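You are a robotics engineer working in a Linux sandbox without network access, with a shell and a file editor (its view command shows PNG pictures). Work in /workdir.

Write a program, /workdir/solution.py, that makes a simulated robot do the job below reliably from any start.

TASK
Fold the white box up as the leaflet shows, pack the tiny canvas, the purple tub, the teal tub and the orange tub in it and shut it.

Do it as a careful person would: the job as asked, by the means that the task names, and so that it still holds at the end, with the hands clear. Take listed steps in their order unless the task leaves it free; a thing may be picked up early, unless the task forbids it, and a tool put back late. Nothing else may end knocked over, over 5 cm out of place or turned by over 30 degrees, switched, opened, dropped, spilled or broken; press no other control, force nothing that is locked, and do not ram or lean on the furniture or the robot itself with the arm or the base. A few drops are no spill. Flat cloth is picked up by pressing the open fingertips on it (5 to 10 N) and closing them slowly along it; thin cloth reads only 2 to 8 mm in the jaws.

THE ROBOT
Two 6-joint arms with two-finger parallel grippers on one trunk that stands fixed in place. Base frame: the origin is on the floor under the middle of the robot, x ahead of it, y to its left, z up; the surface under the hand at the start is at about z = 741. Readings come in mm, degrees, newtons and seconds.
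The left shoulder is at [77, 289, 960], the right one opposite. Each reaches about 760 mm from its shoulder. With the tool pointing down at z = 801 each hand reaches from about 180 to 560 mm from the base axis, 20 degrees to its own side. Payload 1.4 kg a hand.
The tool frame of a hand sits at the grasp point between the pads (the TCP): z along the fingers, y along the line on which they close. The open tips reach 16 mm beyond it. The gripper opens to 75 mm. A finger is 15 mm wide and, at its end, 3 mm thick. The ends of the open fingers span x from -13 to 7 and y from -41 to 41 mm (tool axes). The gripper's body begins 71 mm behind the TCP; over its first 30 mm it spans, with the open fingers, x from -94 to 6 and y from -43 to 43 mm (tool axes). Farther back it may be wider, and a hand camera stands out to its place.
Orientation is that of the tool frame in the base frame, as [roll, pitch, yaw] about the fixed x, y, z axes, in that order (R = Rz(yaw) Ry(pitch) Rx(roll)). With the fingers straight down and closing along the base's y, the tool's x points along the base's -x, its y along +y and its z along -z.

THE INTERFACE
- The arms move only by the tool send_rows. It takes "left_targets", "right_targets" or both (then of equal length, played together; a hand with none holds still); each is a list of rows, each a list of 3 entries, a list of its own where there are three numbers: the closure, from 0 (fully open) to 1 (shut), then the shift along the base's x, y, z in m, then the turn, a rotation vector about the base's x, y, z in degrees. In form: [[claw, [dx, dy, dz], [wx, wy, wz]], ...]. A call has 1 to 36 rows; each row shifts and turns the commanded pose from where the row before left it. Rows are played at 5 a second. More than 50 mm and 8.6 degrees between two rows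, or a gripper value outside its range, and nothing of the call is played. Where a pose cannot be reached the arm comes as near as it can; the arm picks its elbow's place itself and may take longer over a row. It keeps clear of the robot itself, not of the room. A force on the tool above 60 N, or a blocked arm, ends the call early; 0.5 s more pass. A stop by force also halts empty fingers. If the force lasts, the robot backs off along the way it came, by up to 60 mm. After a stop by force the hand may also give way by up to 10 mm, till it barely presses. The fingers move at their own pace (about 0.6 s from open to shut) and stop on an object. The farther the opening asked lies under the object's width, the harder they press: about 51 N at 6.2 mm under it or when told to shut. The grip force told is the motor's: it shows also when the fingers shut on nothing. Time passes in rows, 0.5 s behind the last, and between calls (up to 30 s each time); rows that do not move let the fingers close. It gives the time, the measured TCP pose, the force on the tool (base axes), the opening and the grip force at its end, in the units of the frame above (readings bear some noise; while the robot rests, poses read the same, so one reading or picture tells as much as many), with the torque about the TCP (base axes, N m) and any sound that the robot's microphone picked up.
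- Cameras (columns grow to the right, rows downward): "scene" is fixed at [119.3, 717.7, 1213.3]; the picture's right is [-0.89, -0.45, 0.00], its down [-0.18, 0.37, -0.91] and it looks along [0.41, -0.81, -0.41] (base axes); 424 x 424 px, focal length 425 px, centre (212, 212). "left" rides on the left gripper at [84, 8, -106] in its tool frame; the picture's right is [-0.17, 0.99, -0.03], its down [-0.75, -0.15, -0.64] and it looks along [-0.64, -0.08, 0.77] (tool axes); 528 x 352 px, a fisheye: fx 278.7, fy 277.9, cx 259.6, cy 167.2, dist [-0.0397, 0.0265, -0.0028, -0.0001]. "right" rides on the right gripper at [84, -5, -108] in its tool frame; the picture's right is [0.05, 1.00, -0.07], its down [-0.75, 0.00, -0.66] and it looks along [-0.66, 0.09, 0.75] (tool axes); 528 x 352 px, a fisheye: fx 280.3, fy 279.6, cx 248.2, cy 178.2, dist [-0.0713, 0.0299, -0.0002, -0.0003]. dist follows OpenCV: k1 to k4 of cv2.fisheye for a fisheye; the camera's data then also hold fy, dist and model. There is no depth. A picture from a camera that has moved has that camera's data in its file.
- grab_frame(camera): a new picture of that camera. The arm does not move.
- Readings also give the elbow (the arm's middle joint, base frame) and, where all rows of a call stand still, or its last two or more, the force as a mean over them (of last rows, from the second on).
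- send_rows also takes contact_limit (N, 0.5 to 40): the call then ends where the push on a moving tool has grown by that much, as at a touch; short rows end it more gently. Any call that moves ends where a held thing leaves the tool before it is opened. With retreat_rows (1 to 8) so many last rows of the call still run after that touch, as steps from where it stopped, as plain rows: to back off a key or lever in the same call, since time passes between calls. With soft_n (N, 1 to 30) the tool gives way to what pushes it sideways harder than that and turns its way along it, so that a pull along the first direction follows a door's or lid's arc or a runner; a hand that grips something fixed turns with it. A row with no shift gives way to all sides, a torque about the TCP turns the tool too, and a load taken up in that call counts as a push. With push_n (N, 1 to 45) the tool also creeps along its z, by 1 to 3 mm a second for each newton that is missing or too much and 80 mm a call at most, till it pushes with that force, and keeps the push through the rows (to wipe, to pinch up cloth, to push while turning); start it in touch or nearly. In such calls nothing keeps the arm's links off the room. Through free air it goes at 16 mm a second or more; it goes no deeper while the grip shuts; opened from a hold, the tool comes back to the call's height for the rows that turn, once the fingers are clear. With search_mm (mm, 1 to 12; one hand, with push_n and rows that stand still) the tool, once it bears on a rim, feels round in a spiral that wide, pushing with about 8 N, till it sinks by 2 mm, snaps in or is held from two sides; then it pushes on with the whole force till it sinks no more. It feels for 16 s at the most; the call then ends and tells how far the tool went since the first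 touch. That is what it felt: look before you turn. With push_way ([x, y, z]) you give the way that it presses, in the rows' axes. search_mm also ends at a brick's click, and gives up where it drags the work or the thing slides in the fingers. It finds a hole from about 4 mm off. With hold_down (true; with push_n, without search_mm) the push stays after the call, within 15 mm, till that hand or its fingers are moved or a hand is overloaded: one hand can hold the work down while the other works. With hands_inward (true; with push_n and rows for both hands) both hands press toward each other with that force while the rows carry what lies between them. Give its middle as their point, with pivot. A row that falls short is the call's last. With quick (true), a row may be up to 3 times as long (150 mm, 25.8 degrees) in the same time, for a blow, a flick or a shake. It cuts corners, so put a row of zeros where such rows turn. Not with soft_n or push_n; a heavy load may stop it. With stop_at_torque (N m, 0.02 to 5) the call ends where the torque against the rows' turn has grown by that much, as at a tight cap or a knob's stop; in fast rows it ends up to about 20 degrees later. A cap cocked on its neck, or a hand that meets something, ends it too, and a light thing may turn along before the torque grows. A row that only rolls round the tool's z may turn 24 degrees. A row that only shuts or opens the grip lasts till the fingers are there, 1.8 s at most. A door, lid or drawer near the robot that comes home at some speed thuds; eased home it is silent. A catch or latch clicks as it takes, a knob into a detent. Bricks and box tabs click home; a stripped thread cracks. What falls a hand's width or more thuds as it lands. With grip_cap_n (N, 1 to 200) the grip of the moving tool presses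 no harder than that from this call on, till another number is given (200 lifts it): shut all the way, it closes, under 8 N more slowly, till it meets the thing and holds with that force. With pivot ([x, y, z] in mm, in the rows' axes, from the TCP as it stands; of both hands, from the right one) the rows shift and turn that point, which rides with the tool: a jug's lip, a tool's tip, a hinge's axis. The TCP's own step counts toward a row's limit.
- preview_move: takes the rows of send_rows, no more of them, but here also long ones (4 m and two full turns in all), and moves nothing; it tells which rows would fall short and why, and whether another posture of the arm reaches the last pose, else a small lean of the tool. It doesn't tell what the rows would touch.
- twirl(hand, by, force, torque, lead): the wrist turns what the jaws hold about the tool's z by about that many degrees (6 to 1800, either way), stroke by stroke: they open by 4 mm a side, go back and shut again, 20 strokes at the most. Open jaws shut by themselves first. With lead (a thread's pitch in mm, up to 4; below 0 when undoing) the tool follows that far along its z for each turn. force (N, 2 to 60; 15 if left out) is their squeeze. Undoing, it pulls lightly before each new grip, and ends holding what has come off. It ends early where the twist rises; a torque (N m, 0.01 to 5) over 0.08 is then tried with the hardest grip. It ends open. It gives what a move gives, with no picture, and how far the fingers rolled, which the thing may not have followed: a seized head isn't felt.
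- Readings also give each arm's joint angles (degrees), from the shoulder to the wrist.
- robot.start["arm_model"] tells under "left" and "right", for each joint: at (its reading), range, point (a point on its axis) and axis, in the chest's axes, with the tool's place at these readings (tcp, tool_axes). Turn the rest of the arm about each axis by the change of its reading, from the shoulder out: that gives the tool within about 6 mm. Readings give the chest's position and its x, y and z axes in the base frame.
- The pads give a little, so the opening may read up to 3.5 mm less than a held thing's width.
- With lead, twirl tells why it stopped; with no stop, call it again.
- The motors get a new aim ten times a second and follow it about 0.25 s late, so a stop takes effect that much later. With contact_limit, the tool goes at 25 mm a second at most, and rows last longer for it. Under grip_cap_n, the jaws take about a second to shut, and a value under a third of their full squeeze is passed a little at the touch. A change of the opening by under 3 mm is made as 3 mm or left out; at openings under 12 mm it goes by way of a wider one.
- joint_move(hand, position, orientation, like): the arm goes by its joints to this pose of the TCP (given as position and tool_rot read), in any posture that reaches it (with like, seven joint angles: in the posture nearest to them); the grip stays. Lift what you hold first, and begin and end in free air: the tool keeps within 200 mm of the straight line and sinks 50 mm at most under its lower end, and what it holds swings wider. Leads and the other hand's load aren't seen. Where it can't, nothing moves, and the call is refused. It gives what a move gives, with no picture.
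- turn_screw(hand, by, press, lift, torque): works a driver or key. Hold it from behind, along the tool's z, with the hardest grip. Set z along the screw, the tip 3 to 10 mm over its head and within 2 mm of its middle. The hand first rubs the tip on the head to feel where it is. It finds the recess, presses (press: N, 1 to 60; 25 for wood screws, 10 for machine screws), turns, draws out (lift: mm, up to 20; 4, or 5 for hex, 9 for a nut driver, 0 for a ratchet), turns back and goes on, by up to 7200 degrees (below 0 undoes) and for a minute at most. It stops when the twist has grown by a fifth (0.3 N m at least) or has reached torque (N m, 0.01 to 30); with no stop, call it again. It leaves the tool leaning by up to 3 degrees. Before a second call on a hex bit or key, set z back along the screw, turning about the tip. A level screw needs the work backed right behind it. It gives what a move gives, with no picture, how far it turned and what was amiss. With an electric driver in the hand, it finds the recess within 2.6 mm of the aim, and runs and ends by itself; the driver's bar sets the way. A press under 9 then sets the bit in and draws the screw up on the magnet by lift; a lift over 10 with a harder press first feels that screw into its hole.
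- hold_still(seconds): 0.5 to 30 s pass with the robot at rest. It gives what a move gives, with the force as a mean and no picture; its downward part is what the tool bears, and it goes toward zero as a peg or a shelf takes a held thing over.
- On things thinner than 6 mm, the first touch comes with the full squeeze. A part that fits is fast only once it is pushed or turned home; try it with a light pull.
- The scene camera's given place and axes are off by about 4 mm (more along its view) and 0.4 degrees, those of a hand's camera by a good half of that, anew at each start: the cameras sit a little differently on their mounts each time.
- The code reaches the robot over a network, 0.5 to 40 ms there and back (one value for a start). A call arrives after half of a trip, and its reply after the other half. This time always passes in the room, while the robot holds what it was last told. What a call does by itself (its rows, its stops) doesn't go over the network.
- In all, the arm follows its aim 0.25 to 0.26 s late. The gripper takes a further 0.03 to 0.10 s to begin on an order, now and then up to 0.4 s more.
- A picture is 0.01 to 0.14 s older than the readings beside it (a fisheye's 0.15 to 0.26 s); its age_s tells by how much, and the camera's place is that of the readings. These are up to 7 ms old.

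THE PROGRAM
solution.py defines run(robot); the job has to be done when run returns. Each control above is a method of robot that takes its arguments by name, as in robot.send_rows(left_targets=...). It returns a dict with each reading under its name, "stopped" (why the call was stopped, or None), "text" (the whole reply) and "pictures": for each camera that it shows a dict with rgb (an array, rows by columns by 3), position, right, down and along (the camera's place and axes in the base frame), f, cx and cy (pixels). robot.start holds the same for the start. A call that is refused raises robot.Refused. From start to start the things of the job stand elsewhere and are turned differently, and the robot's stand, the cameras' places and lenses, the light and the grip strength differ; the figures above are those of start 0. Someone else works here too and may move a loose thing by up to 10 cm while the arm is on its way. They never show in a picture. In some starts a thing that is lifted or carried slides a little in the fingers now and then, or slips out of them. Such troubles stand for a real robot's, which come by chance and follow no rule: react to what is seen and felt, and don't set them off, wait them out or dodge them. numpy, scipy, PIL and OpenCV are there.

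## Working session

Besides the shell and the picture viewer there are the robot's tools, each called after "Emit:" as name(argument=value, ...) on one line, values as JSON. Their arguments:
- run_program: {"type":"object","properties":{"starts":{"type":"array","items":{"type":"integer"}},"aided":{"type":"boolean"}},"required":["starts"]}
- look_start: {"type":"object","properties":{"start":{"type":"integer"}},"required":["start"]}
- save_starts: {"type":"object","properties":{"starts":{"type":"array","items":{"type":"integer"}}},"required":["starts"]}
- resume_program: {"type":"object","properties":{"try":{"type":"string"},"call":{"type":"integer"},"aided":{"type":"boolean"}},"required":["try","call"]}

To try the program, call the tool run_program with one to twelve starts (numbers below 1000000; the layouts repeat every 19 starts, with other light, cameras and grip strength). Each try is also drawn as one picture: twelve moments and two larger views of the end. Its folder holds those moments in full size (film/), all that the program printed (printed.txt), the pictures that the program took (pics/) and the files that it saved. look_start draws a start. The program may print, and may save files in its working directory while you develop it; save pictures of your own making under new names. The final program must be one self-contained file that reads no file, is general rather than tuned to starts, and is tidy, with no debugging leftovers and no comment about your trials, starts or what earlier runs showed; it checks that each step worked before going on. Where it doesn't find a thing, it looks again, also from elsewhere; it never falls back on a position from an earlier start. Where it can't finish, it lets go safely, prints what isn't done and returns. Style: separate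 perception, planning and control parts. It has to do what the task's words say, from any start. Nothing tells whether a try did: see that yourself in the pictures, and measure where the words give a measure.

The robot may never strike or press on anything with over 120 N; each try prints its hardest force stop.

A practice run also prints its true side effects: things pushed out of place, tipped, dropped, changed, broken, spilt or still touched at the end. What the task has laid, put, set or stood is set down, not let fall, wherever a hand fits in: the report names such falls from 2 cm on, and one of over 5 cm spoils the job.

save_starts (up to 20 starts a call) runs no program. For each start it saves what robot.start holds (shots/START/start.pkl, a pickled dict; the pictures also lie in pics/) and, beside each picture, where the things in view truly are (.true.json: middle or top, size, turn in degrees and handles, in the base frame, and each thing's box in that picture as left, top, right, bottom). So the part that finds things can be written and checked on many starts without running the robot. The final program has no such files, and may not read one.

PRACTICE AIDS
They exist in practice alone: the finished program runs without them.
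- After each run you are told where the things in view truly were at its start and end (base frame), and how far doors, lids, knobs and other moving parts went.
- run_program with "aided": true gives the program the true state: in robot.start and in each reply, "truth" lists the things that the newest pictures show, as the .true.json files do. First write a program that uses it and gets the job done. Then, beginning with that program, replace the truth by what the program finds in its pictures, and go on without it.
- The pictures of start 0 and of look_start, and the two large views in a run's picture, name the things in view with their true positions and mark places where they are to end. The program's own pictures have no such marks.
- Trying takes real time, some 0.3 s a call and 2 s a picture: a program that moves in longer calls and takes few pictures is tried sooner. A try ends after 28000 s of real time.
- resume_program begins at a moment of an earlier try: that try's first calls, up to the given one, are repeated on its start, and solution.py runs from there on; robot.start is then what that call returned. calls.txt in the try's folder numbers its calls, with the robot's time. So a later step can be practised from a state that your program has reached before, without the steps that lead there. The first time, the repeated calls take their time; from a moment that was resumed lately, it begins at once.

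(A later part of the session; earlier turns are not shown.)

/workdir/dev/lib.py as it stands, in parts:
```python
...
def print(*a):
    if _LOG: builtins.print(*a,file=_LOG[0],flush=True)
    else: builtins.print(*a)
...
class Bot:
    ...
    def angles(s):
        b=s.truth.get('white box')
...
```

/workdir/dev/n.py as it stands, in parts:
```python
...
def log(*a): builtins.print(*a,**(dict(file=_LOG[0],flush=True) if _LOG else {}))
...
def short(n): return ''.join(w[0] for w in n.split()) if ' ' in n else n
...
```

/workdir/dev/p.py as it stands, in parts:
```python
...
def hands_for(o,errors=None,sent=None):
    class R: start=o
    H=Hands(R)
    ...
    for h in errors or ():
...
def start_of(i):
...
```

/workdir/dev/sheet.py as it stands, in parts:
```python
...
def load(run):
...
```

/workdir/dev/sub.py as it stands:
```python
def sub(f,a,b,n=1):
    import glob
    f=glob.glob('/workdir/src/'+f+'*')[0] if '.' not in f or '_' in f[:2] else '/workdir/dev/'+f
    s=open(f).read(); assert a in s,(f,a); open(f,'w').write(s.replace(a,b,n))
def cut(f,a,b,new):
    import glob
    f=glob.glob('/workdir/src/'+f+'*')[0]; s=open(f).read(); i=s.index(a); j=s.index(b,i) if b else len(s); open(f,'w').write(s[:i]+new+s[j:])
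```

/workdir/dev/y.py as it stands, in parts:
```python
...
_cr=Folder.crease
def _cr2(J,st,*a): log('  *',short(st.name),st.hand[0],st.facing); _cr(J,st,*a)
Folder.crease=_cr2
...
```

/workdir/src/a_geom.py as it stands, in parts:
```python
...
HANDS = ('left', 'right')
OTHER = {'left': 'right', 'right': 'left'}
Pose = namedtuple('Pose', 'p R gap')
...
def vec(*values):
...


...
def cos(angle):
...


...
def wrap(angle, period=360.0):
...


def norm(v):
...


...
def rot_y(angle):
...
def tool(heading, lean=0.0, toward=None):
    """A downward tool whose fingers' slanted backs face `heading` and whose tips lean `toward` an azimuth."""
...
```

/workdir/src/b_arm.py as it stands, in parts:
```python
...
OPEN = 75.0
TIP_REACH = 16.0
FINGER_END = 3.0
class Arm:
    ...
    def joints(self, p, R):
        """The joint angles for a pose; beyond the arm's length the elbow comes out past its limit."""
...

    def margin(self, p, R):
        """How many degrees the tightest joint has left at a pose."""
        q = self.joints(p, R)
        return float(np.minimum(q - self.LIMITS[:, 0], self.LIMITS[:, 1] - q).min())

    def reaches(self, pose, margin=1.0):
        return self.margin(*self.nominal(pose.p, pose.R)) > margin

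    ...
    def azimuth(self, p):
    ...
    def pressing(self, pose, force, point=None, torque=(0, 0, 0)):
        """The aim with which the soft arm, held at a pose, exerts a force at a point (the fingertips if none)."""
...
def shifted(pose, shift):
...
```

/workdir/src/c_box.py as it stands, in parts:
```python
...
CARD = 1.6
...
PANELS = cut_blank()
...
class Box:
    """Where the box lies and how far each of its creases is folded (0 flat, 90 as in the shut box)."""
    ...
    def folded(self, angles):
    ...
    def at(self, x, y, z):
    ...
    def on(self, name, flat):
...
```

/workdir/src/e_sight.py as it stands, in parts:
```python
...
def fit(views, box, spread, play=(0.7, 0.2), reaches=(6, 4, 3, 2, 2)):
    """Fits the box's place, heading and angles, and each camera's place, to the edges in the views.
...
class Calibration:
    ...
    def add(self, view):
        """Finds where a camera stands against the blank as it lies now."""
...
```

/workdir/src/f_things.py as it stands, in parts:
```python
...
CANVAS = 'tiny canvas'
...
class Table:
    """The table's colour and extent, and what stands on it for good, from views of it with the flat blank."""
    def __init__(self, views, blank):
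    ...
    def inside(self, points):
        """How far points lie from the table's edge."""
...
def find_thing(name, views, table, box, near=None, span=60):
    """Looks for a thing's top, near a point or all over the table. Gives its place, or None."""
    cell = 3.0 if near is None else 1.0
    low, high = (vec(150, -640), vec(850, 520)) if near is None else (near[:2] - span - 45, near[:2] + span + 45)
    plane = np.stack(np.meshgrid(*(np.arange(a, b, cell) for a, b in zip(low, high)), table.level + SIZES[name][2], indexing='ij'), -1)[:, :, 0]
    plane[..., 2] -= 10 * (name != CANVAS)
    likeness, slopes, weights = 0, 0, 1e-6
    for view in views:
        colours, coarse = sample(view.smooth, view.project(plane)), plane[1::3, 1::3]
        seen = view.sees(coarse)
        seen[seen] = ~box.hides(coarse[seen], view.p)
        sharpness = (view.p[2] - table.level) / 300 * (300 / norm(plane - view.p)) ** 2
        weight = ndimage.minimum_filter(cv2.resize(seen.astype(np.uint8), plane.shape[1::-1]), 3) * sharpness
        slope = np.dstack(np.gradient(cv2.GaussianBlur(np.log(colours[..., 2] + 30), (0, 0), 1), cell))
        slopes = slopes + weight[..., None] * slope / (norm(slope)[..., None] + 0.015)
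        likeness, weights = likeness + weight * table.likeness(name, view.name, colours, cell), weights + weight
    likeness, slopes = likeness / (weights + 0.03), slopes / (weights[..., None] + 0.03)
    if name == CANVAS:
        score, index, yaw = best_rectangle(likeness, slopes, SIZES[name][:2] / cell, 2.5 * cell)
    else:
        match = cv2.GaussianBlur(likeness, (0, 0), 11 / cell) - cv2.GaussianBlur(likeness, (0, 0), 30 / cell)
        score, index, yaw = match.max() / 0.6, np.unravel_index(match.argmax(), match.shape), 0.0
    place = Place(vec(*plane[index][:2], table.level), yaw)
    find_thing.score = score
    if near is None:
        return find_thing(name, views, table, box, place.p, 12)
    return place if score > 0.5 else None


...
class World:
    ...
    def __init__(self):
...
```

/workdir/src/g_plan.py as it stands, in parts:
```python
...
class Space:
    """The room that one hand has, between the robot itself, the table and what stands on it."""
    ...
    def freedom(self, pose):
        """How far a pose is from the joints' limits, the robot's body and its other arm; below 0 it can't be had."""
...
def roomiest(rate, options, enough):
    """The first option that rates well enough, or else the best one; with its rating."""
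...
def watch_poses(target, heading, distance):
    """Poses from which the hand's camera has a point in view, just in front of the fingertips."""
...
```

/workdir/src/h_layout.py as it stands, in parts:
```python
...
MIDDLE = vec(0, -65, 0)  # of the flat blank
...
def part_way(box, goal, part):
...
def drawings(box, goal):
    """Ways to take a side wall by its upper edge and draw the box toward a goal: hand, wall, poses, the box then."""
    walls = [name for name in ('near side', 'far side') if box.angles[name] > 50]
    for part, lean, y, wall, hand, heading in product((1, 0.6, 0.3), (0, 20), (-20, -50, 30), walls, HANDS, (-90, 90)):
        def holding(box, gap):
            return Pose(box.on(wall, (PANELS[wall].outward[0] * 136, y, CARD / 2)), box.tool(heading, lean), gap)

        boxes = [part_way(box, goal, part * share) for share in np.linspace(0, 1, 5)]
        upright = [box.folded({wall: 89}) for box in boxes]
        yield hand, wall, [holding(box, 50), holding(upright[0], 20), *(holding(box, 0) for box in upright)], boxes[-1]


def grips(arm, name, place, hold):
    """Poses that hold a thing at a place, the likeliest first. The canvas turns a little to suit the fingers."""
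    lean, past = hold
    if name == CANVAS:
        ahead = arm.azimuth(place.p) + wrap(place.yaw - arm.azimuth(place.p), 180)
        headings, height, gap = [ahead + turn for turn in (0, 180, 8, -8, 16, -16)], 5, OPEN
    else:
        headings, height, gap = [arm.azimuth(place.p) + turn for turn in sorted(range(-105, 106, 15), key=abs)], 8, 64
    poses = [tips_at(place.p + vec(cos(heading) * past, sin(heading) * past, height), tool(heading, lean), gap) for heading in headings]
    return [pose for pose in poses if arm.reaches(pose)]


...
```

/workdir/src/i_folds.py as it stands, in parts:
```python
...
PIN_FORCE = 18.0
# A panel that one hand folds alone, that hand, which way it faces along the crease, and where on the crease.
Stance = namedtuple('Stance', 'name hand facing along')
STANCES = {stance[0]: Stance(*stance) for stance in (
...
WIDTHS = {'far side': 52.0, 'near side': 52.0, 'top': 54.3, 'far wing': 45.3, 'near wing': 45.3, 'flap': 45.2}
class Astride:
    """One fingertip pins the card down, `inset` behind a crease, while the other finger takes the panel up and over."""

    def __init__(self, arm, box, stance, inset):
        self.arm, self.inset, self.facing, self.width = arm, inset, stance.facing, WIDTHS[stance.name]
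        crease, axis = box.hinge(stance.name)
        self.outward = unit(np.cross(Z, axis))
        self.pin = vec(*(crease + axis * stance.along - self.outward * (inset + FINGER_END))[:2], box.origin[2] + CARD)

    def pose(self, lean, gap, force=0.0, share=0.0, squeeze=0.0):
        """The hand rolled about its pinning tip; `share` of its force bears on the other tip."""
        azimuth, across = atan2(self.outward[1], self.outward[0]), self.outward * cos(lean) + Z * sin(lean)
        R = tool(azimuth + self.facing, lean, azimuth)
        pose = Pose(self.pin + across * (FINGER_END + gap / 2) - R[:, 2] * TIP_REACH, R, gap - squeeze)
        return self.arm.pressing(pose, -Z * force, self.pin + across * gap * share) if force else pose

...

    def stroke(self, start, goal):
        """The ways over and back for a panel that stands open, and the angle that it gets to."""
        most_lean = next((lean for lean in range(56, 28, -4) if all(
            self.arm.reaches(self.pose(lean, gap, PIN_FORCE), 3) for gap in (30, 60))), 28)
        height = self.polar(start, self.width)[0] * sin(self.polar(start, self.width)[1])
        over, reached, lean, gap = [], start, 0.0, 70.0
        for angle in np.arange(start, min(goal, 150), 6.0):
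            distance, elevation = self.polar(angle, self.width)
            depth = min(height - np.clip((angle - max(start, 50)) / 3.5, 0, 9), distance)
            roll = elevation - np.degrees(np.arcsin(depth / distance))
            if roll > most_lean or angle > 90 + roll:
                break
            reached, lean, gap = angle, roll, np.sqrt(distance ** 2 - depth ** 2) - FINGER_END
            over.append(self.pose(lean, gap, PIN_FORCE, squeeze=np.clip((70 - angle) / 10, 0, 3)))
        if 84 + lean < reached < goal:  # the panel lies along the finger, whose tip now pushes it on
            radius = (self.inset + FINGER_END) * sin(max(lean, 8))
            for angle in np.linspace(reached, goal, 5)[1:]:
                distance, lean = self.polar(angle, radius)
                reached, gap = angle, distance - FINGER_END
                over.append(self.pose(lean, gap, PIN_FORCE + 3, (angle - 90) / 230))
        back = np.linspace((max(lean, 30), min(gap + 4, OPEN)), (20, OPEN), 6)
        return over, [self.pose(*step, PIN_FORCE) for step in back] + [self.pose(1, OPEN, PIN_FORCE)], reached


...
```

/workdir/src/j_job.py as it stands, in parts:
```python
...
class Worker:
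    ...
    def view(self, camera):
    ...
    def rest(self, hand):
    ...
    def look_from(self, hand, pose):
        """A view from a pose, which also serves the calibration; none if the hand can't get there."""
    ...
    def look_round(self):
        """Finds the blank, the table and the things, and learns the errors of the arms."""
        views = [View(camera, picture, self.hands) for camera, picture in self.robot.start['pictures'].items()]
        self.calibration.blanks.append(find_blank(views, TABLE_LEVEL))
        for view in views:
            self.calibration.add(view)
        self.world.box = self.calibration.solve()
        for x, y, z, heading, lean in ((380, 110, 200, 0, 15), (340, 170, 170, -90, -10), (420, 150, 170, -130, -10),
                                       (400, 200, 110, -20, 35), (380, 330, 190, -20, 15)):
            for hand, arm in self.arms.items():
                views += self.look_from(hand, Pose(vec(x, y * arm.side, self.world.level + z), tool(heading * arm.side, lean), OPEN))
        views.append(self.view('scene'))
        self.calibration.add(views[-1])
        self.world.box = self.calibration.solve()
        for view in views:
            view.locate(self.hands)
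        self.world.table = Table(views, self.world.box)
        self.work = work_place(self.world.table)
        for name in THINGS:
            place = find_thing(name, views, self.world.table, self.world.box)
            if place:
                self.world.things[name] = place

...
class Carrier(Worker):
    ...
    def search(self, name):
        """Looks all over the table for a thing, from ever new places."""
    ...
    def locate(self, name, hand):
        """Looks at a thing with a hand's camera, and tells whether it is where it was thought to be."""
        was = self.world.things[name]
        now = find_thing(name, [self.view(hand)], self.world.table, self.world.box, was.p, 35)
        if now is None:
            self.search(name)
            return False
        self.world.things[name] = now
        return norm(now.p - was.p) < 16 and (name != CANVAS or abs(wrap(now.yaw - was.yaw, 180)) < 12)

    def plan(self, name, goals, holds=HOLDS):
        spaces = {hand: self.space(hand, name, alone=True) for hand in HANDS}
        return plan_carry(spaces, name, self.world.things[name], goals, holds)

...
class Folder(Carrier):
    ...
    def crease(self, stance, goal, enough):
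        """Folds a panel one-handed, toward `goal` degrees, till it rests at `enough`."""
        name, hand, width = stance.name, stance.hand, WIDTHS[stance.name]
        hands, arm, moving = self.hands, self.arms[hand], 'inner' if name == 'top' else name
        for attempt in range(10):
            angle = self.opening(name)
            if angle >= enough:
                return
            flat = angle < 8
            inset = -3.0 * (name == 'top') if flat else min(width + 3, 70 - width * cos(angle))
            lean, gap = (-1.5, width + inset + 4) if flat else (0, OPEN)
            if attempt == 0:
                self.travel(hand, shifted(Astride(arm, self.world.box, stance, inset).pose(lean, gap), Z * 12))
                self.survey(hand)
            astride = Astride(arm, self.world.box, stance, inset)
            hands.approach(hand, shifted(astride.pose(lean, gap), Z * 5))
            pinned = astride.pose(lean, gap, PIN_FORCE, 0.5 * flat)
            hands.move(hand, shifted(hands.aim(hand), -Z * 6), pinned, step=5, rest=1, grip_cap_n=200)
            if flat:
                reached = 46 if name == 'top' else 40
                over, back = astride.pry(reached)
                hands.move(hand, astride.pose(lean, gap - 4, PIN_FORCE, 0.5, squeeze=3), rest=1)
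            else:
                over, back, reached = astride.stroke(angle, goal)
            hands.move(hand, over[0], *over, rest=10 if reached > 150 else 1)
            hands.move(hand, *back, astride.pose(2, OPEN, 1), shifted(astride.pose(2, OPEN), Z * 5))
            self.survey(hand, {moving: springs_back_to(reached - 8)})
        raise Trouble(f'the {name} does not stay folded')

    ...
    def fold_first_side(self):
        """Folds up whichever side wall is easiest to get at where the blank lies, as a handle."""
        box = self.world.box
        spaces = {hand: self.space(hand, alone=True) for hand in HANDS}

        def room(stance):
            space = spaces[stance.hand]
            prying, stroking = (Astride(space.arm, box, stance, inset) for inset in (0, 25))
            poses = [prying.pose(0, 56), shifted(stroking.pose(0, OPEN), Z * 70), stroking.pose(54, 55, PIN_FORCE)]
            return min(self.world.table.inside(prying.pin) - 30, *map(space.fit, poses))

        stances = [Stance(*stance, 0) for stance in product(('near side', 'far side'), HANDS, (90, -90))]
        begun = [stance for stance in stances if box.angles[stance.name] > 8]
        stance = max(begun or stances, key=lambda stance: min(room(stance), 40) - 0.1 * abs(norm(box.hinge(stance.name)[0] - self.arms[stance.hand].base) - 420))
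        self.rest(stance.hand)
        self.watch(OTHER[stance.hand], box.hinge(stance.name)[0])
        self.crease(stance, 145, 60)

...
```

```bash
cd /workdir/dev && python3 - <<'E'
from sub import *
sub('f',"plane[..., 2] -= 10 * (name != CANVAS)","plane[..., 2] -= 5 * (name != CANVAS)  # a tub's wall shows some of its colour too")
sub('i',"""    def __init__(self, arm, box, stance, inset):
        self.arm, self.inset, self.facing, self.width = arm, inset, stance.facing, WIDTHS[stance.name]""","""    def __init__(self, space, box, stance, inset):
        self.space, self.inset, self.facing, self.width = space, inset, stance.facing, WIDTHS[stance.name]""")
sub('i',"return self.arm.pressing(pose, -Z * force,","return self.space.arm.pressing(pose, -Z * force,")
cut('i',"    def stroke(self, start, goal):","        height = self.polar",'''    def most_lean(self):
        return next((lean for lean in range(56, 28, -4) if all(
            self.space.freedom(self.pose(lean, gap, PIN_FORCE)) > 5 for gap in (30, 60, OPEN))), 28)

    def stroke(self, start, goal):
        """The ways over and back for a panel that stands open, and the angle that it gets to."""
        most_lean = self.most_lean()
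''')
sub('j',"hands, arm, moving = self.hands, self.arms[hand], 'inner' if name == 'top' else name","hands, space, moving = self.hands, self.space(hand), 'inner' if name == 'top' else name")
sub('j',"Astride(arm, self.world.box","Astride(space, self.world.box",2)
cut('j',"        def room(stance):","        self.rest(stance.hand)",'''        def ease(stance):
            space = spaces[stance.hand]
            prying, stroking = (Astride(space, box, stance, inset) for inset in (0, 25))
            poses = [prying.pose(0, 56), prying.pose(40, 60, PIN_FORCE), shifted(stroking.pose(0, OPEN), Z * 70)]
            room = min(self.world.table.inside(prying.pin) - 30, *map(space.fit, poses))
            return 5 * min(room, 10) + stroking.most_lean() - 0.05 * abs(norm(prying.pin - space.arm.base) - 450)

        stances = [Stance(*stance, 0) for stance in product(('near side', 'far side'), HANDS, (90, -90))]
        stance = max([stance for stance in stances if box.angles[stance.name] > 8] or stances, key=ease)
''')
sub('j',"""        views.append(self.view('scene'))
        self.calibration.add(views[-1])
""","""        for turn, (hand, arm) in product((-50, 40), self.arms.items()):
            middle = self.world.box.at(*MIDDLE)
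            self.rest(OTHER[hand])
            poses = watch_poses(middle, arm.azimuth(middle) - turn * arm.side, 330)
            views += self.look_from(hand, roomiest(self.space(hand).room, poses, 15)[0])
        views.append(self.view('scene'))
        self.calibration.add(views[-1])
""")
cut('j',"        now = find_thing(name, [self.view(hand)]","    def plan(self",'''        now = find_thing(name, [self.view(hand)], self.world.table, self.world.box, was.p, 35)
        if now is None:
            self.search(name)
            return False
        self.world.things[name] = now
        return norm(now.p - was.p) < 16 and (name != CANVAS or abs(wrap(now.yaw - was.yaw, 180)) < 12)

''')
E
./dr
```

```text
0 | calls | 50 | work 395,65,741 box 419,14,741 | purp r36 638,-117>600,-136 c4 | teal l50 730,181>612,188 c5 | tiny r45 610,36>624,-268 c4 | oran l50 679,-1>564,260 c5 | * fs l 90 | from 340,380,911 joint,other,body,obst 40,453,140,99 33,453,168,99 26,452,189,99 19,452,206,99 | to 533,18,770 joint,other,body,obst -3,130,122,78 -3,122,131,99 -3,109,139,99 -5,91,148,99 | ERR #50 k0 Trouble('there is no free way for the left hand') fold_first_side:1596 _cr2:1872 crease:1543 _t:1876 travel:1297
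1 | calls | 343 | work 370,65,750 box 263,86,750 | teal r12 555,-86>576,-208 c2 | tiny r24 532,-3>612,-304 c2 | oran r24 428,118>504,-328 c2 | purp r45 451,254>432,-388 c4 | * fs l -90 | * ns l 90 | * fs l -90 | * top l -90 | * nw r -90 | * fw r 90 | * flap r 90 | tiny r24 612,-304>396,36 c2 | purp r12 432,-388>402,97 c1 | teal r0 576,-208>338,97 c0 | oran r12 504,-328>326,37 c1 | END #343 t0 real 18
2 | calls | 319 | work 385,65,749 box 409,265,749 | tiny r36 602,-67>612,-184 c4 | oran r45 647,41>576,-280 c4 | * fs l 90 | * ns l 90 | * fs l -90 | * top l -90 | * nw r -90 | * fw r 90 | * flap r 90 | tiny r24 612,-184>411,36 c2 | purp l24 611,159>417,97 c2 | teal l24 610,218>353,97 c2 | oran r12 576,-280>341,37 c1 | END #319 t0 real 12
4 | calls | 335 | work 370,65,741 box 393,187,741 | teal r0 567,-187>564,-232 c1 | purp l12 585,173>576,248 c2 TILT4 | tiny r24 573,-70>624,-316 c2 | oran r45 576,95>516,-304 c4 | * fs l -90 | * ns l 90 | * fs l -90 | * top l -90 | * nw r -90 | * fw r 90 | * flap r 90 | tiny r24 624,-316>396,36 c2 | purp l0 576,248>402,97 c0 TILT4 | teal r0 564,-232>338,97 c0 | oran r12 516,-304>326,37 c1 | END #335 t0 real 17
5 | calls | 324 | work 370,65,733 box 395,99,733 | oran l0 513,269>540,272 c0 | tiny r24 591,-111>612,-196 c2 | teal r45 604,59>540,-268 c4 | * fs l -90 | * ns l 90 | * fs l -90 | * top l -90 | * nw r -90 | * fw r 90 | * flap r 90 | tiny r24 612,-196>396,36 c2 | purp l24 626,175>402,97 c2 | teal r0 540,-268>338,97 c0 | oran l12 540,272>326,37 c1 | END #324 t0 real 11
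7 | calls | 79 | work 370,65,742 box 257,-149,742 | purp l0 473,0>564,200 c0 | tiny r12 497,-185>468,-388 c1 | oran r24 528,29>360,-388 c2 | * fs r 90 | ERR #79 k0 Trouble('the far side does not stay folded') fold_first_side:1596 _cr2:1872 crease:1558
9 | calls | 37 | work 395,65,745 box 419,12,745 | teal l36 639,116>576,260 c4 | tiny r45 665,-50>612,-244 c4 | purp l53 759,263>600,-136 c5 | * fs r 90 | from 340,-380,915 joint,other,body,obst 39,458,144,99 32,457,172,99 25,457,191,99 18,457,208,99 | to 532,-8,774 joint,other,body,obst -3,125,111,98 -3,116,119,99 -3,113,128,99 -3,110,136,99 | ERR #37 k0 Trouble('there is no free way for the right hand') fold_first_side:1596 _cr2:1872 crease:1543 _t:1876 travel:1297
10 | calls | 348 | work 395,65,733 box 406,57,733 | tiny r36 622,-292>588,-292 c4 | teal r36 651,-168>612,-184 c4 | oran l45 608,-65>600,176 c4 | purp l50 734,182>624,272 c5 | * fs l 90 | * ns l 90 | * fs l -90 | * top l -90 | * nw r -90 | * fw r 90 | * flap r 90 | tiny r12 588,-292>421,36 c1 | purp l24 624,272>427,97 c2 | teal r24 612,-184>363,97 c2 | oran l24 600,176>351,37 c2 | END #348 t0 real 14
13 | calls | 334 | work 370,65,737 box 336,-132,737 | teal l0 426,111>564,200 c0 | tiny r0 482,-311>492,-388 c0 | purp r0 513,-143>420,-460 c2 | oran l36 538,-57>576,80 c4 | * fs r 90 | * ns l 90 | * fs l -90 | * top l -90 | * nw r -90 | * fw r 90 | * flap r 90 | tiny r0 492,-388>396,36 c1 | purp r12 420,-460>402,97 c1 | teal l0 564,200>338,97 c0 | oran l24 576,80>326,37 c2 | END #334 t0 real 15
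15 | calls | 61 | work 395,65,743 box 472,23,743 | teal r36 659,-138>624,-268 c4 | oran l36 662,207>612,212 c4 | purp r45 658,-52>552,-328 c4 | tiny l45 656,30>528,-4 c4 | tiny r24 528,-4>468,-388 c2 | * fs l 90 | from 340,380,913 joint,other,body,obst 39,474,142,99 33,476,170,99 26,480,190,99 19,481,207,99 | to 586,13,772 joint,other,body,obst -3,104,124,99 -3,94,132,99 -3,83,139,99 -4,79,147,99 | ERR #61 k0 Trouble('there is no free way for the left hand') fold_first_side:1596 _cr2:1872 crease:1543 _t:1876 travel:1297
16 | calls | 342 | work 365,65,743 box 272,103,743 | purp l0 498,31>552,236 c0 | oran r0 506,-223>528,-292 c0 | tiny r0 488,-49>492,-388 c0 | teal r36 476,125>600,-352 c4 | * fs l -90 | * ns l 90 | * fs l -90 | * top l -90 | * nw r -90 | * fw r 90 | * flap r 90 | tiny r0 492,-388>391,36 c1 | purp l0 552,236>397,97 c0 | teal r24 600,-352>333,97 c2 | oran r12 528,-292>321,37 c1 | END #342 t0 real 20
17 | calls | 323 | work 370,65,737 box 394,122,737 | tiny r12 579,-180>576,-256 c2 | purp r24 600,-79>600,-148 c2 | teal l36 607,5>564,236 c4 | * fs l -90 | * ns l 90 | * fs l -90 | * top l -90 | * nw r -90 | * fw r 90 | * flap r 90 | tiny r12 576,-256>396,36 c1 | purp r24 600,-148>402,97 c2 | teal l0 564,236>338,97 c0 | oran l24 616,168>326,37 c2 | END #323 t0 real 12
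```

```bash
cd /workdir/dev && cat > m9.py <<'E'
from p import *
for st in (0,7,9,15,1):
    d,T=start_of(st); H=hands_for(d); tb=Box(vec(*T['white box']['centre'])-Z*.8,wrap(T['white box']['yaw']+180))
    t=Table.__new__(Table); t.__dict__=pickle.load(open(f'/tmp/tb{st}.pkl','rb'))
    print(st,tb.origin,tb.yaw)
    for s in product(('near side', 'far side'), HANDS, (90, -90)):
        s=Stance(*s,0); S=Space(H,s.hand,t.walls,tb.origin[2],alone=True); a,b=(Astride(S,tb,s,i) for i in (0,25))
        P=[a.pose(0, 56), a.pose(40, 60, PIN_FORCE), shifted(b.pose(0, OPEN), Z * 70)]
        print('  ',s[:3],'in %.0f'%t.inside(a.pin),[round(S.fit(p)) for p in P],b.most_lean(),S.arm.joints(P[0].p,P[0].R))
E
python3 m9.py
```

```text
0 [419.   14.  741.2] 2.0
   ('near side', 'left', 90) in 85 [81, -31, 95] 28 [ 53.6  45.7  93.2  41.1  90.  -34.4]
   ('near side', 'left', -90) in 85 [-203, -44, -185] 28 [ 45.3  34.2 114.8  31.   90.  137.3]
   ('near side', 'right', 90) in 85 [-182, -33, -165] 28 [ 47.2  36.8 109.9  33.2  90.  135.2]
   ('near side', 'right', -90) in 85 [78, -93, 92] 28 [ 55.5  48.4  88.1  43.6  90.  -36.5]
   ('far side', 'left', 90) in 248 [-18, 0, -26] 56 [ 26.8  76.6  32.2  71.2  90.  118.8]
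   ('far side', 'left', -90) in 248 [-42, 95, -42] 56 [ 34.5  86.   13.8  80.3  90.  -53.5]
   ('far side', 'right', 90) in 248 [-42, 95, -42] 56 [ 37.5  86.1  13.8  80.1  90.  -54.5]
   ('far side', 'right', -90) in 248 [-42, 11, -42] 56 [ 30.   85.8  13.8  80.5  90.  118. ]
7 [ 257.  -149.   742.2] -37.0
   ('near side', 'left', 90) in 33 [-35, -118, -10] 28 [ 79.2  47.   90.4  42.5  90.  -47.8]
   ('near side', 'left', -90) in 33 [-51, -41, -37] 28 [ 69.   37.9 107.8  34.3  90.  122. ]
   ('near side', 'right', 90) in 33 [-493, -392, -537] 28 [  66.7   11.9  151.8   16.3   90.  -166.3]
   ('near side', 'right', -90) in 33 [-27, 16, -10] 56 [ 62.5  25.1 130.7  24.2  90.    9.5]
   ('far side', 'left', 90) in 167 [-42, 14, -42] 28 [ 56.9  85.9  13.8  80.4  90.  109.9]
   ('far side', 'left', -90) in 167 [-42, 15, -65] 28 [ 64.7  86.1  13.8  80.1  90.  -62.3]
   ('far side', 'right', 90) in 167 [95, 30, 95] 36 [ 20.5  32.5 117.7  29.8  90.  -32.5]
   ('far side', 'right', -90) in 167 [-202, -389, -228] 28 [ 10.2  21.9 136.1  21.9  90.  137.2]
9 [419.   12.  745.2] -10.0
   ('near side', 'left', 90) in 65 [68, -60, 84] 28 [ 52.5  41.2 100.6  38.2  90.  -47.5]
   ('near side', 'left', -90) in 65 [-45, 60, -31] 36 [ 41.5  32.6 116.5  30.9  90.  121.5]
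   ('near side', 'right', 90) in 65 [-333, -150, -313] 28 [ 50.3  38.2 106.2  35.6  90.  150.3]
   ('near side', 'right', -90) in 65 [83, -65, 95] 28 [ 55.9  52.7  78.7  48.6  90.  -24.1]
   ('far side', 'left', 90) in 226 [-42, 95, -42] 56 [ 28.9  85.3  13.8  80.9  90.  108.9]
   ('far side', 'left', -90) in 226 [-42, 95, -42] 56 [ 37.1  85.6  13.8  80.6  90.  -62.9]
   ('far side', 'right', 90) in 226 [-42, 95, -42] 56 [ 35.   85.6  13.8  80.6  90.  -45. ]
   ('far side', 'right', -90) in 226 [-112, -107, -123] 28 [ 28.2  75.2  34.1  70.7  90.  128.2]
15 [472.   23.  743.2] -5.0
   ('near side', 'left', 90) in 118 [95, -121, 95] 28 [ 46.5  47.9  88.5  43.6  90.  -48.5]
   ('near side', 'left', -90) in 118 [-45, -76, -32] 28 [ 36.4  38.7 106.   35.4  90.  121.4]
   ('near side', 'right', 90) in 118 [-225, -158, -209] 28 [ 44.5  45.   94.   41.   90.  139.5]
   ('near side', 'right', -90) in 118 [95, -86, 95] 28 [ 51.3  59.8  65.3  54.9  90.  -33.7]
   ('far side', 'left', 90) in 283 [-42, 95, -42] 56 [ 24.7  85.8  13.8  80.4  90.  109.7]
   ('far side', 'left', -90) in 283 [-42, 95, -42] 56 [ 32.4  86.1  13.8  80.2  90.  -62.6]
   ('far side', 'right', 90) in 283 [-42, 95, -42] 56 [ 34.   86.2  13.8  80.1  90.  -51. ]
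   ('far side', 'right', -90) in 283 [-53, -30, -61] 28 [ 27.3  85.8  13.8  80.4  90.  122.3]
1 [263.   86.  750.2] 4.0
   ('near side', 'left', 90) in 21 [-29, 2, -10] 56 [ 70.8  22.7 131.8  25.5  90.  -15.2]
   ('near side', 'left', -90) in 21 [-412, -116, -371] 56 [ 64.2   9.1 152.   18.9  90.  158.2]
   ('near side', 'right', 90) in 21 [-435, -224, -412] 28 [ 74.5  32.9 114.3  32.8  90.  160.5]
   ('near side', 'right', -90) in 21 [-27, -5, -10] 28 [ 78.4  47.5  87.4  45.2  90.  -15.6]
   ('far side', 'left', 90) in 187 [-44, -82, -56] 28 [ 27.3  34.  112.4  33.6  90.  121.3]
   ('far side', 'left', -90) in 187 [95, 61, 95] 44 [ 38.   42.9  96.   41.1  90.  -48. ]
   ('far side', 'right', 90) in 187 [-42, 54, -42] 44 [ 54.4  84.7  13.8  81.5  90.  -39.6]
   ('far side', 'right', -90) in 187 [-166, -186, -179] 28 [ 47.6  56.8  69.4  53.8  90.  133.6]
```

```bash
cd /workdir/dev && python3 - <<'E'
from sub import *
sub('i',"""# A panel that one hand folds alone, that hand, which way it faces along the crease, and where on the crease.
Stance = namedtuple('Stance', 'name hand facing along')""","""# A panel that one hand folds alone, that hand, which way it faces along the crease, where on the crease,
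# and how far it slants along the crease, for reach.
Stance = namedtuple('Stance', 'name hand facing along slant', defaults=[0])""")
sub('i',"""        R = tool(azimuth + self.facing, lean, azimuth)
        pose = Pose(self.pin + across * (FINGER_END + gap / 2) - R[:, 2] * TIP_REACH, R, gap - squeeze)""","""        R = tool(azimuth + self.stance.facing, lean, azimuth) @ rot_y(-self.stance.slant)
        corner = R @ vec(min(self.stance.slant, 6.5), 0, TIP_REACH)
        pose = Pose(self.pin + across * (FINGER_END + gap / 2) - corner, R, gap - squeeze)""")
sub('i',"self.space, self.inset, self.facing, self.width = space, inset, stance.facing, WIDTHS[stance.name]","self.space, self.inset, self.stance, self.width = space, inset, stance, WIDTHS[stance.name]")
E
cat > m9.py <<'E'
from p import *
for st,w in ((0,0),(7,0),(9,0),(15,0),(1,0),(0,395),(0,370)):
    d,T=start_of(st); H=hands_for(d); tb=Box(vec(*T['white box']['centre'])-Z*.8,wrap(T['white box']['yaw']+180))
    if w: tb=Box((w,65,tb.origin[2]),0)
    t=Table.__new__(Table); t.__dict__=pickle.load(open(f'/tmp/tb{st}.pkl','rb'))
    print(st,tb.origin,tb.yaw)
    for n,h in product(('near side', 'far side'), HANDS):
      o=[]
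      sg=PANELS[n].outward[0]*H.arms[h].side
      for sl,al in ((0,0),(0,30),(12,30),(24,30)):
        s=Stance(n,h,-90*sg,-al*sg,sl); S=Space(H,s.hand,t.walls,tb.origin[2],alone=True); a,b=(Astride(S,tb,s,i) for i in (0,25))
        P=[a.pose(0, 56), a.pose(40, 60, PIN_FORCE), shifted(b.pose(0, OPEN), Z * 70)]
        o.append(([round(S.fit(p)) for p in P],b.most_lean()))
      print('  ',n,h,*o)
E
python3 m9.py
```

```text
0 [419.   14.  741.2] 2.0
   near side left ([81, -31, 95], 28) ([80, 77, 93], 36) ([80, 95, 93], 40) ([80, 95, 91], 48)
   near side right ([78, -93, 92], 28) ([79, -35, 93], 28) ([80, 95, 95], 36) ([81, 95, 95], 44)
   far side left ([-42, 95, -42], 56) ([-42, 95, -42], 56) ([46, 95, 95], 56) ([95, 95, 95], 56)
   far side right ([-42, 95, -42], 56) ([-42, 95, -42], 56) ([-42, 95, -42], 56) ([95, 95, 95], 56)
7 [ 257.  -149.   742.2] -37.0
   near side left ([-35, -118, -10], 28) ([-35, -124, -10], 28) ([-27, -40, -10], 28) ([-23, 17, -10], 36)
   near side right ([-27, 16, -10], 56) ([-27, 2, -10], 56) ([-29, -19, -10], 56) ([-27, -19, -10], 28)
   far side left ([-42, 15, -65], 28) ([-42, 30, -42], 40) ([-42, 28, -42], 44) ([-42, 36, -42], 48)
   far side right ([95, 30, 95], 36) ([95, 13, 95], 28) ([83, 5, 93], 28) ([71, -4, 68], 28)
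9 [419.   12.  745.2] -10.0
   near side left ([68, -60, 84], 28) ([73, 23, 89], 32) ([76, 95, 95], 36) ([80, 95, 95], 40)
   near side right ([83, -65, 95], 28) ([78, 42, 93], 32) ([77, 95, 92], 40) ([74, 95, 88], 52)
   far side left ([-42, 95, -42], 56) ([-42, 95, -42], 56) ([-42, 95, -42], 56) ([36, 95, 95], 56)
   far side right ([-42, 95, -42], 56) ([-42, 95, -42], 56) ([47, 95, 56], 56) ([95, 95, 95], 56)
15 [472.   23.  743.2] -5.0
   near side left ([95, -121, 95], 28) ([95, -127, 95], 28) ([95, -110, 95], 28) ([95, 60, 95], 32)
   near side right ([95, -86, 95], 28) ([95, -92, 95], 28) ([95, -60, 95], 28) ([95, 95, 95], 36)
   far side left ([-42, 95, -42], 56) ([-42, 95, -42], 56) ([-42, 95, -42], 56) ([-42, 95, -42], 56)
   far side right ([-42, 95, -42], 56) ([-42, 95, -42], 56) ([-42, 95, -42], 56) ([-42, 95, -42], 56)
1 [263.   86.  750.2] 4.0
   near side left ([-29, 2, -10], 56) ([-29, 2, -10], 56) ([-26, -1, -10], 56) ([-27, -6, -10], 56)
   near side right ([-27, -5, -10], 28) ([-27, -3, -10], 48) ([-24, -2, -10], 56) ([-26, -7, -10], 56)
   far side left ([95, 61, 95], 44) ([95, 58, 95], 44) ([95, 50, 95], 40) ([95, 43, 95], 40)
   far side right ([-42, 54, -42], 44) ([95, 56, 89], 44) ([95, 53, 95], 44) ([95, 50, 95], 40)
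0 [395.   65.  741.2] 0.0
   near side left ([57, 95, 72], 44) ([57, 95, 72], 44) ([57, 95, 72], 52) ([58, 95, 71], 56)
   near side right ([57, -73, 73], 28) ([57, -77, 73], 28) ([57, 95, 73], 36) ([57, 95, 71], 44)
   far side left ([95, 95, 93], 56) ([95, 95, 95], 56) ([95, 95, 95], 56) ([95, 95, 95], 56)
   far side right ([-42, 95, -42], 56) ([-42, 95, -42], 56) ([-42, 95, -42], 56) ([95, 95, 95], 56)
0 [370.   65.  741.2] 0.0
   near side left ([32, 95, 51], 48) ([32, 95, 50], 52) ([32, 95, 50], 56) ([33, 95, 48], 56)
   near side right ([32, -66, 51], 28) ([32, 17, 51], 32) ([32, 95, 51], 40) ([32, 95, 49], 52)
   far side left ([95, 95, 95], 56) ([95, 95, 95], 56) ([95, 95, 95], 56) ([95, 95, 95], 56)
   far side right ([-42, 95, -42], 56) ([-42, 95, -42], 56) ([-42, 95, -42], 56) ([95, 95, 95], 56)
```

```bash
cd /workdir/dev && python3 - <<'E'
from sub import *
cut('i',"            if roll > most_lean or angle > 90 + roll:","            over.append(self.pose(lean, gap, PIN_FORCE, squeeze","""            if (roll > most_lean and angle < most_lean + 45) or angle > 90 + min(roll, most_lean):
                break  # the edge would stick on the pad, or has left it
            reached, lean = angle, min(roll, most_lean)
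            gap = distance * cos(elevation - lean) - FINGER_END
""")
sub('j',"""            return 5 * min(room, 10) + stroking.most_lean() - 0.05 * abs(norm(prying.pin - space.arm.base) - 450)

        stances = [Stance(*stance, 0) for stance in product(('near side', 'far side'), HANDS, (90, -90))]""","""            return 5 * min(room, 10) + min(stroking.most_lean(), 48) - 0.3 * stance.slant - 0.05 * abs(stance.along)

        stances = [Stance(name, hand, -90 * PANELS[name].outward[0] * self.arms[hand].side, along, slant)
                   for name, hand, along, slant in product(('far side', 'near side'), HANDS, (0, 45, -45), (0, 12, 24))]""")
sub('y.py',"log('  *',short(st.name),st.hand[0],st.facing)","log('  *',short(st.name),st.hand[0],st.along,st.slant,Astride(J.space(st.hand),J.world.box,st,25).most_lean())")
E
./dr | sed -E 's/\| (purp|teal|tiny|oran)[^|]*//g'
```

```text
0 | calls | 332 | work 395,65,741 box 419,14,741 | * fs l -45 12 56 | * ns l 20 0 44 | * fs l -20 0 56 | * top l -35 0 56 | * nw r -16 0 52 | * fw r 16 0 56 | * flap r 0 0 56 | END #332 t0 real 14
1 | calls | 327 | work 370,65,750 box 263,86,750 | * fs l 0 0 44 | * ns l 20 0 48 | * fs l -20 0 56 | * top l -35 0 56 | * nw r -16 0 56 | * fw r 16 0 56 | * flap r 0 0 56 | END #327 t0 real 16
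2 | calls | 307 | work 385,65,749 box 409,265,749 | * fs l 0 0 56 | * ns l 20 0 48 | * fs l -20 0 56 | * top l -35 0 56 | * nw r -16 0 52 | * fw r 16 0 56 | * flap r 0 0 56 | END #307 t0 real 12
4 | calls | 327 | work 370,65,741 box 393,187,741 | * fs l 0 0 56 | * ns l 20 0 52 | * fs l -20 0 56 | * top l -35 0 56 | * nw r -16 0 56 | * fw r 16 0 56 | * flap r 0 0 56 | END #327 t0 real 13
5 | calls | 316 | work 370,65,733 box 395,99,733 | * fs l 0 0 56 | * ns l 20 0 52 | * fs l -20 0 56 | * top l -35 0 56 | * nw r -16 0 56 | * fw r 16 0 56 | * flap r 0 0 56 | END #316 t0 real 11
7 | calls | 332 | work 370,65,742 box 257,-149,742 | * fs r -45 0 32 | * ns l 20 0 52 | * fs l -20 0 56 | * top l -35 0 56 | * nw r -16 0 56 | * fw r 16 0 56 | * flap r 0 0 56 | END #332 t0 real 14
9 | calls | 319 | work 395,65,745 box 419,12,745 | * fs r 45 12 56 | * ns l 20 0 44 | * fs l -20 0 56 | * top l -35 0 56 | * nw r -16 0 52 | * fw r 16 0 56 | * flap r 0 0 56 | END #319 t0 real 12
10 | calls | 48 | work 395,65,733 box 406,57,733 | * fs l -45 0 56 | ERR #48 k0 Trouble('the left hand cannot reach [527.  79. 762.]') fold_first_side:1600 _cr2:1876 crease:1546 _t:1880 travel:1301 move:428 move_both:431 motor_poses:469
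13 | calls | 326 | work 370,65,737 box 336,-132,737 | * fs r 0 0 56 | * ns l 20 0 52 | * fs l -20 0 56 | * top l -35 0 56 | * nw r -16 0 56 | * fw r 16 0 56 | * flap r 0 0 56 | END #326 t0 real 14
15 | calls | 104 | work 395,65,743 box 472,23,743 | * ns r -45 24 36 | ERR #104 k0 Trouble('the near side does not stay folded') fold_first_side:1600 _cr2:1876 crease:1561
16 | calls | 330 | work 365,65,743 box 272,103,743 | * fs l 0 0 44 | * ns l 20 0 52 | * fs l -20 0 56 | * top l -35 0 56 | * nw r -16 0 56 | * fw r 16 0 56 | * flap r 0 0 56 | END #330 t0 real 17
17 | calls | 315 | work 370,65,737 box 394,122,737 | * fs l 0 0 56 | * ns l 20 0 52 | * fs l -20 0 56 | * top l -35 0 56 | * nw r -16 0 56 | * fw r 16 0 56 | * flap r 0 0 56 | END #315 t0 real 12
```

```bash
cd /workdir/dev && python3 - <<'E'
from sub import *
cut('h',"    walls = [name for name in ('near side'","def grips(",'''    walls = [name for name in ('near side', 'far side') if box.angles[name] > 25]
    for part, lean, y, wall, hand, heading in product((1, 0.6, 0.3), (0, 20), (-20, -50, 30), walls, HANDS, (-90, 90)):
        def holding(box, gap, inward=0):
            side = PANELS[wall].outward[0]
            return Pose(box.on(wall, (side * 136, y, CARD / 2)) - box.R[:, 0] * side * inward, box.tool(heading, lean), gap)

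        boxes = [part_way(box, goal, part * share) for share in np.linspace(0, 1, 5)]
        upright = [box.folded({wall: 89}) for box in boxes]
        yield hand, wall, [holding(box, 60, 14), holding(box, 30), *(holding(box, 0) for box in upright)], boxes[-1]


''')
sub('j',"for inset in (0, 25))","for inset in (0, 19))")
sub('j',"return 5 * min(room, 10) + min","return min(room, 40) + 4 * min(room, 5) + min")
sub('j',"self.crease(stance, 145, 60)","self.crease(stance, 145, 33)")
E
./dr | sed -E 's/\| (purp|teal|tiny|oran)[^|]*//g; s/\| \* ns l 20.*flap r 0 0 56//'
```

```text
0 | calls | 333 | work 395,65,741 box 419,14,741 | * fs l -45 12 56  | END #333 t0 real 16
1 | calls | 328 | work 370,65,750 box 263,86,750 | * fs l 0 0 44  | END #328 t0 real 17
2 | calls | 304 | work 385,65,749 box 409,265,749 | * ns l 0 0 56  | END #304 t0 real 12
4 | calls | 328 | work 370,65,741 box 393,187,741 | * ns l 0 0 56  | END #328 t0 real 13
5 | calls | 317 | work 370,65,733 box 395,99,733 | * fs l 0 0 56  | END #317 t0 real 12
7 | calls | 332 | work 370,65,742 box 257,-149,742 | * fs r -45 0 32  | END #332 t0 real 13
9 | calls | 320 | work 395,65,745 box 419,12,745 | * fs r 45 12 56  | END #320 t0 real 13
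10 | calls | 48 | work 395,65,733 box 406,57,733 | * fs l -45 0 56 | ERR #48 k0 Trouble('the left hand cannot reach [527.  79. 762.]') fold_first_side:1601 _cr2:1877 crease:1547 _t:1881 travel:1302 move:428 move_both:431 motor_poses:469
13 | calls | 327 | work 370,65,737 box 336,-132,737 | * fs r 0 0 56  | END #327 t0 real 13
15 | calls | 355 | work 395,65,743 box 472,23,743 | * ns l 45 24 32  | END #355 t0 real 15
16 | calls | 331 | work 365,65,743 box 272,103,743 | * fs l 0 0 44  | END #331 t0 real 17
17 | calls | 316 | work 370,65,737 box 394,122,737 | * fs l 0 0 56  | END #316 t0 real 12
```

```bash
cd /workdir/dev && python3 - <<'E'
from sub import *
cut('b',"    def margin(self, p, R):","    def reaches(",'''    def margin(self, p, R):
        """How many degrees the tightest joint has left at a pose; those of a nearly straight elbow count for little."""
        q = self.joints(p, R)
        return float(min(np.minimum(q - self.LIMITS[:, 0], self.LIMITS[:, 1] - q).min(), 1 + (q[2] - 14) ** 2 / 150))

''')
E
./dr | sed -E 's/\| \* ns l 20.*flap r 0 0 56//' | cut -c1-250; ./mk y.py
```

```text
0 | calls | 333 | work 395,65,741 box 419,14,741 | purp r36 638,-117>600,-136 c4 | teal l50 730,181>612,188 c5 | tiny r45 610,36>624,-268 c4 | oran l50 679,-1>564,260 c5 | * fs l 0 24 56  | tiny r24 624,-268>421,36 c2 | purp r24 600,-136>427,97 c2 | 
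1 | calls | 328 | work 370,65,750 box 263,86,750 | tiny r24 532,-3>600,-208 c2 | teal r24 555,-86>540,-292 c2 | oran r24 428,118>624,-316 c2 | purp r45 451,254>480,-364 c4 | * fs l 0 0 44  | tiny r24 600,-208>396,36 c2 | purp r24 480,-364>402,97 c2 |
2 | calls | 304 | work 385,65,749 box 409,265,749 | tiny r36 602,-67>612,-184 c4 | oran r50 647,41>576,-280 c5 | * ns l 0 0 56  | tiny r24 612,-184>411,36 c2 | purp l24 611,159>417,97 c2 | teal l24 610,218>353,97 c2 | oran r12 576,-280>341,37 c1 | EN
4 | calls | 328 | work 370,65,741 box 393,187,741 | teal r0 567,-187>564,-232 c1 | purp l12 585,173>576,248 c2 TILT4 | tiny r24 573,-70>624,-316 c2 | oran r45 576,95>516,-304 c4 | * ns l 0 0 56  | tiny r24 624,-316>396,36 c2 | purp l0 576,248>402,97 
5 | calls | 317 | work 370,65,733 box 395,99,733 | oran l0 513,269>540,272 c0 | tiny r24 591,-111>612,-196 c2 | teal r45 604,59>540,-268 c4 | * fs l 0 0 56  | tiny r24 612,-196>396,36 c2 | purp l24 626,175>402,97 c2 | teal r0 540,-268>338,97 c0 | ora
7 | calls | 332 | work 370,65,742 box 257,-149,742 | purp l0 473,0>564,200 c0 | tiny r12 497,-185>468,-388 c1 | oran r24 528,29>360,-388 c2 | * fs r -45 0 32  | tiny r12 468,-388>396,36 c1 | purp l0 564,200>402,97 c0 | teal l24 590,111>338,97 c2 | or
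9 | calls | 320 | work 395,65,745 box 419,12,745 | teal l36 639,116>576,260 c4 | tiny r45 665,-50>612,-244 c4 | purp l53 759,263>600,-136 c5 | * fs r 0 24 56  | tiny r24 612,-244>421,36 c2 | purp r24 600,-136>427,97 c2 | teal l0 576,260>363,97 c0 | o
10 | calls | 333 | work 395,65,733 box 406,57,733 | tiny r36 622,-292>588,-292 c4 | teal r36 651,-168>612,-184 c4 | oran l45 608,-65>600,176 c4 | purp l50 734,182>624,272 c5 | * fs l -45 12 56  | tiny r12 588,-292>421,36 c1 | purp l24 624,272>427,97 
13 | calls | 327 | work 370,65,737 box 336,-132,737 | teal l0 426,111>564,200 c0 | tiny r0 482,-311>492,-388 c0 | purp r0 513,-143>420,-460 c2 | oran l36 538,-57>576,80 c4 | * fs r 0 0 56  | tiny r0 492,-388>396,36 c1 | purp r12 420,-460>402,97 c1 | 
15 | calls | 355 | work 395,65,743 box 472,23,743 | teal r36 659,-138>624,-268 c4 | oran l36 662,207>612,212 c4 | purp r45 658,-52>552,-328 c4 | tiny l45 656,30>528,-4 c4 | tiny r24 528,-4>468,-388 c2 | * ns l 45 24 32  | tiny r12 468,-388>421,36 c1 
16 | calls | 332 | work 365,65,743 box 272,103,743 | purp l0 498,31>552,236 c0 | oran r0 506,-223>528,-292 c0 | tiny r0 488,-49>492,-388 c0 | teal r36 476,125>600,-352 c4 | * fs l 0 0 44  | tiny r0 492,-388>391,36 c1 | purp l0 552,236>397,97 c0 | tea
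17 | calls | 316 | work 370,65,737 box 394,122,737 | tiny r12 579,-180>576,-256 c2 | purp r24 600,-79>600,-148 c2 | teal l36 607,5>564,236 c4 | * fs l 0 0 56  | tiny r12 576,-256>396,36 c1 | purp r24 600,-148>402,97 c2 | teal l0 564,236>338,97 c0 | o
```

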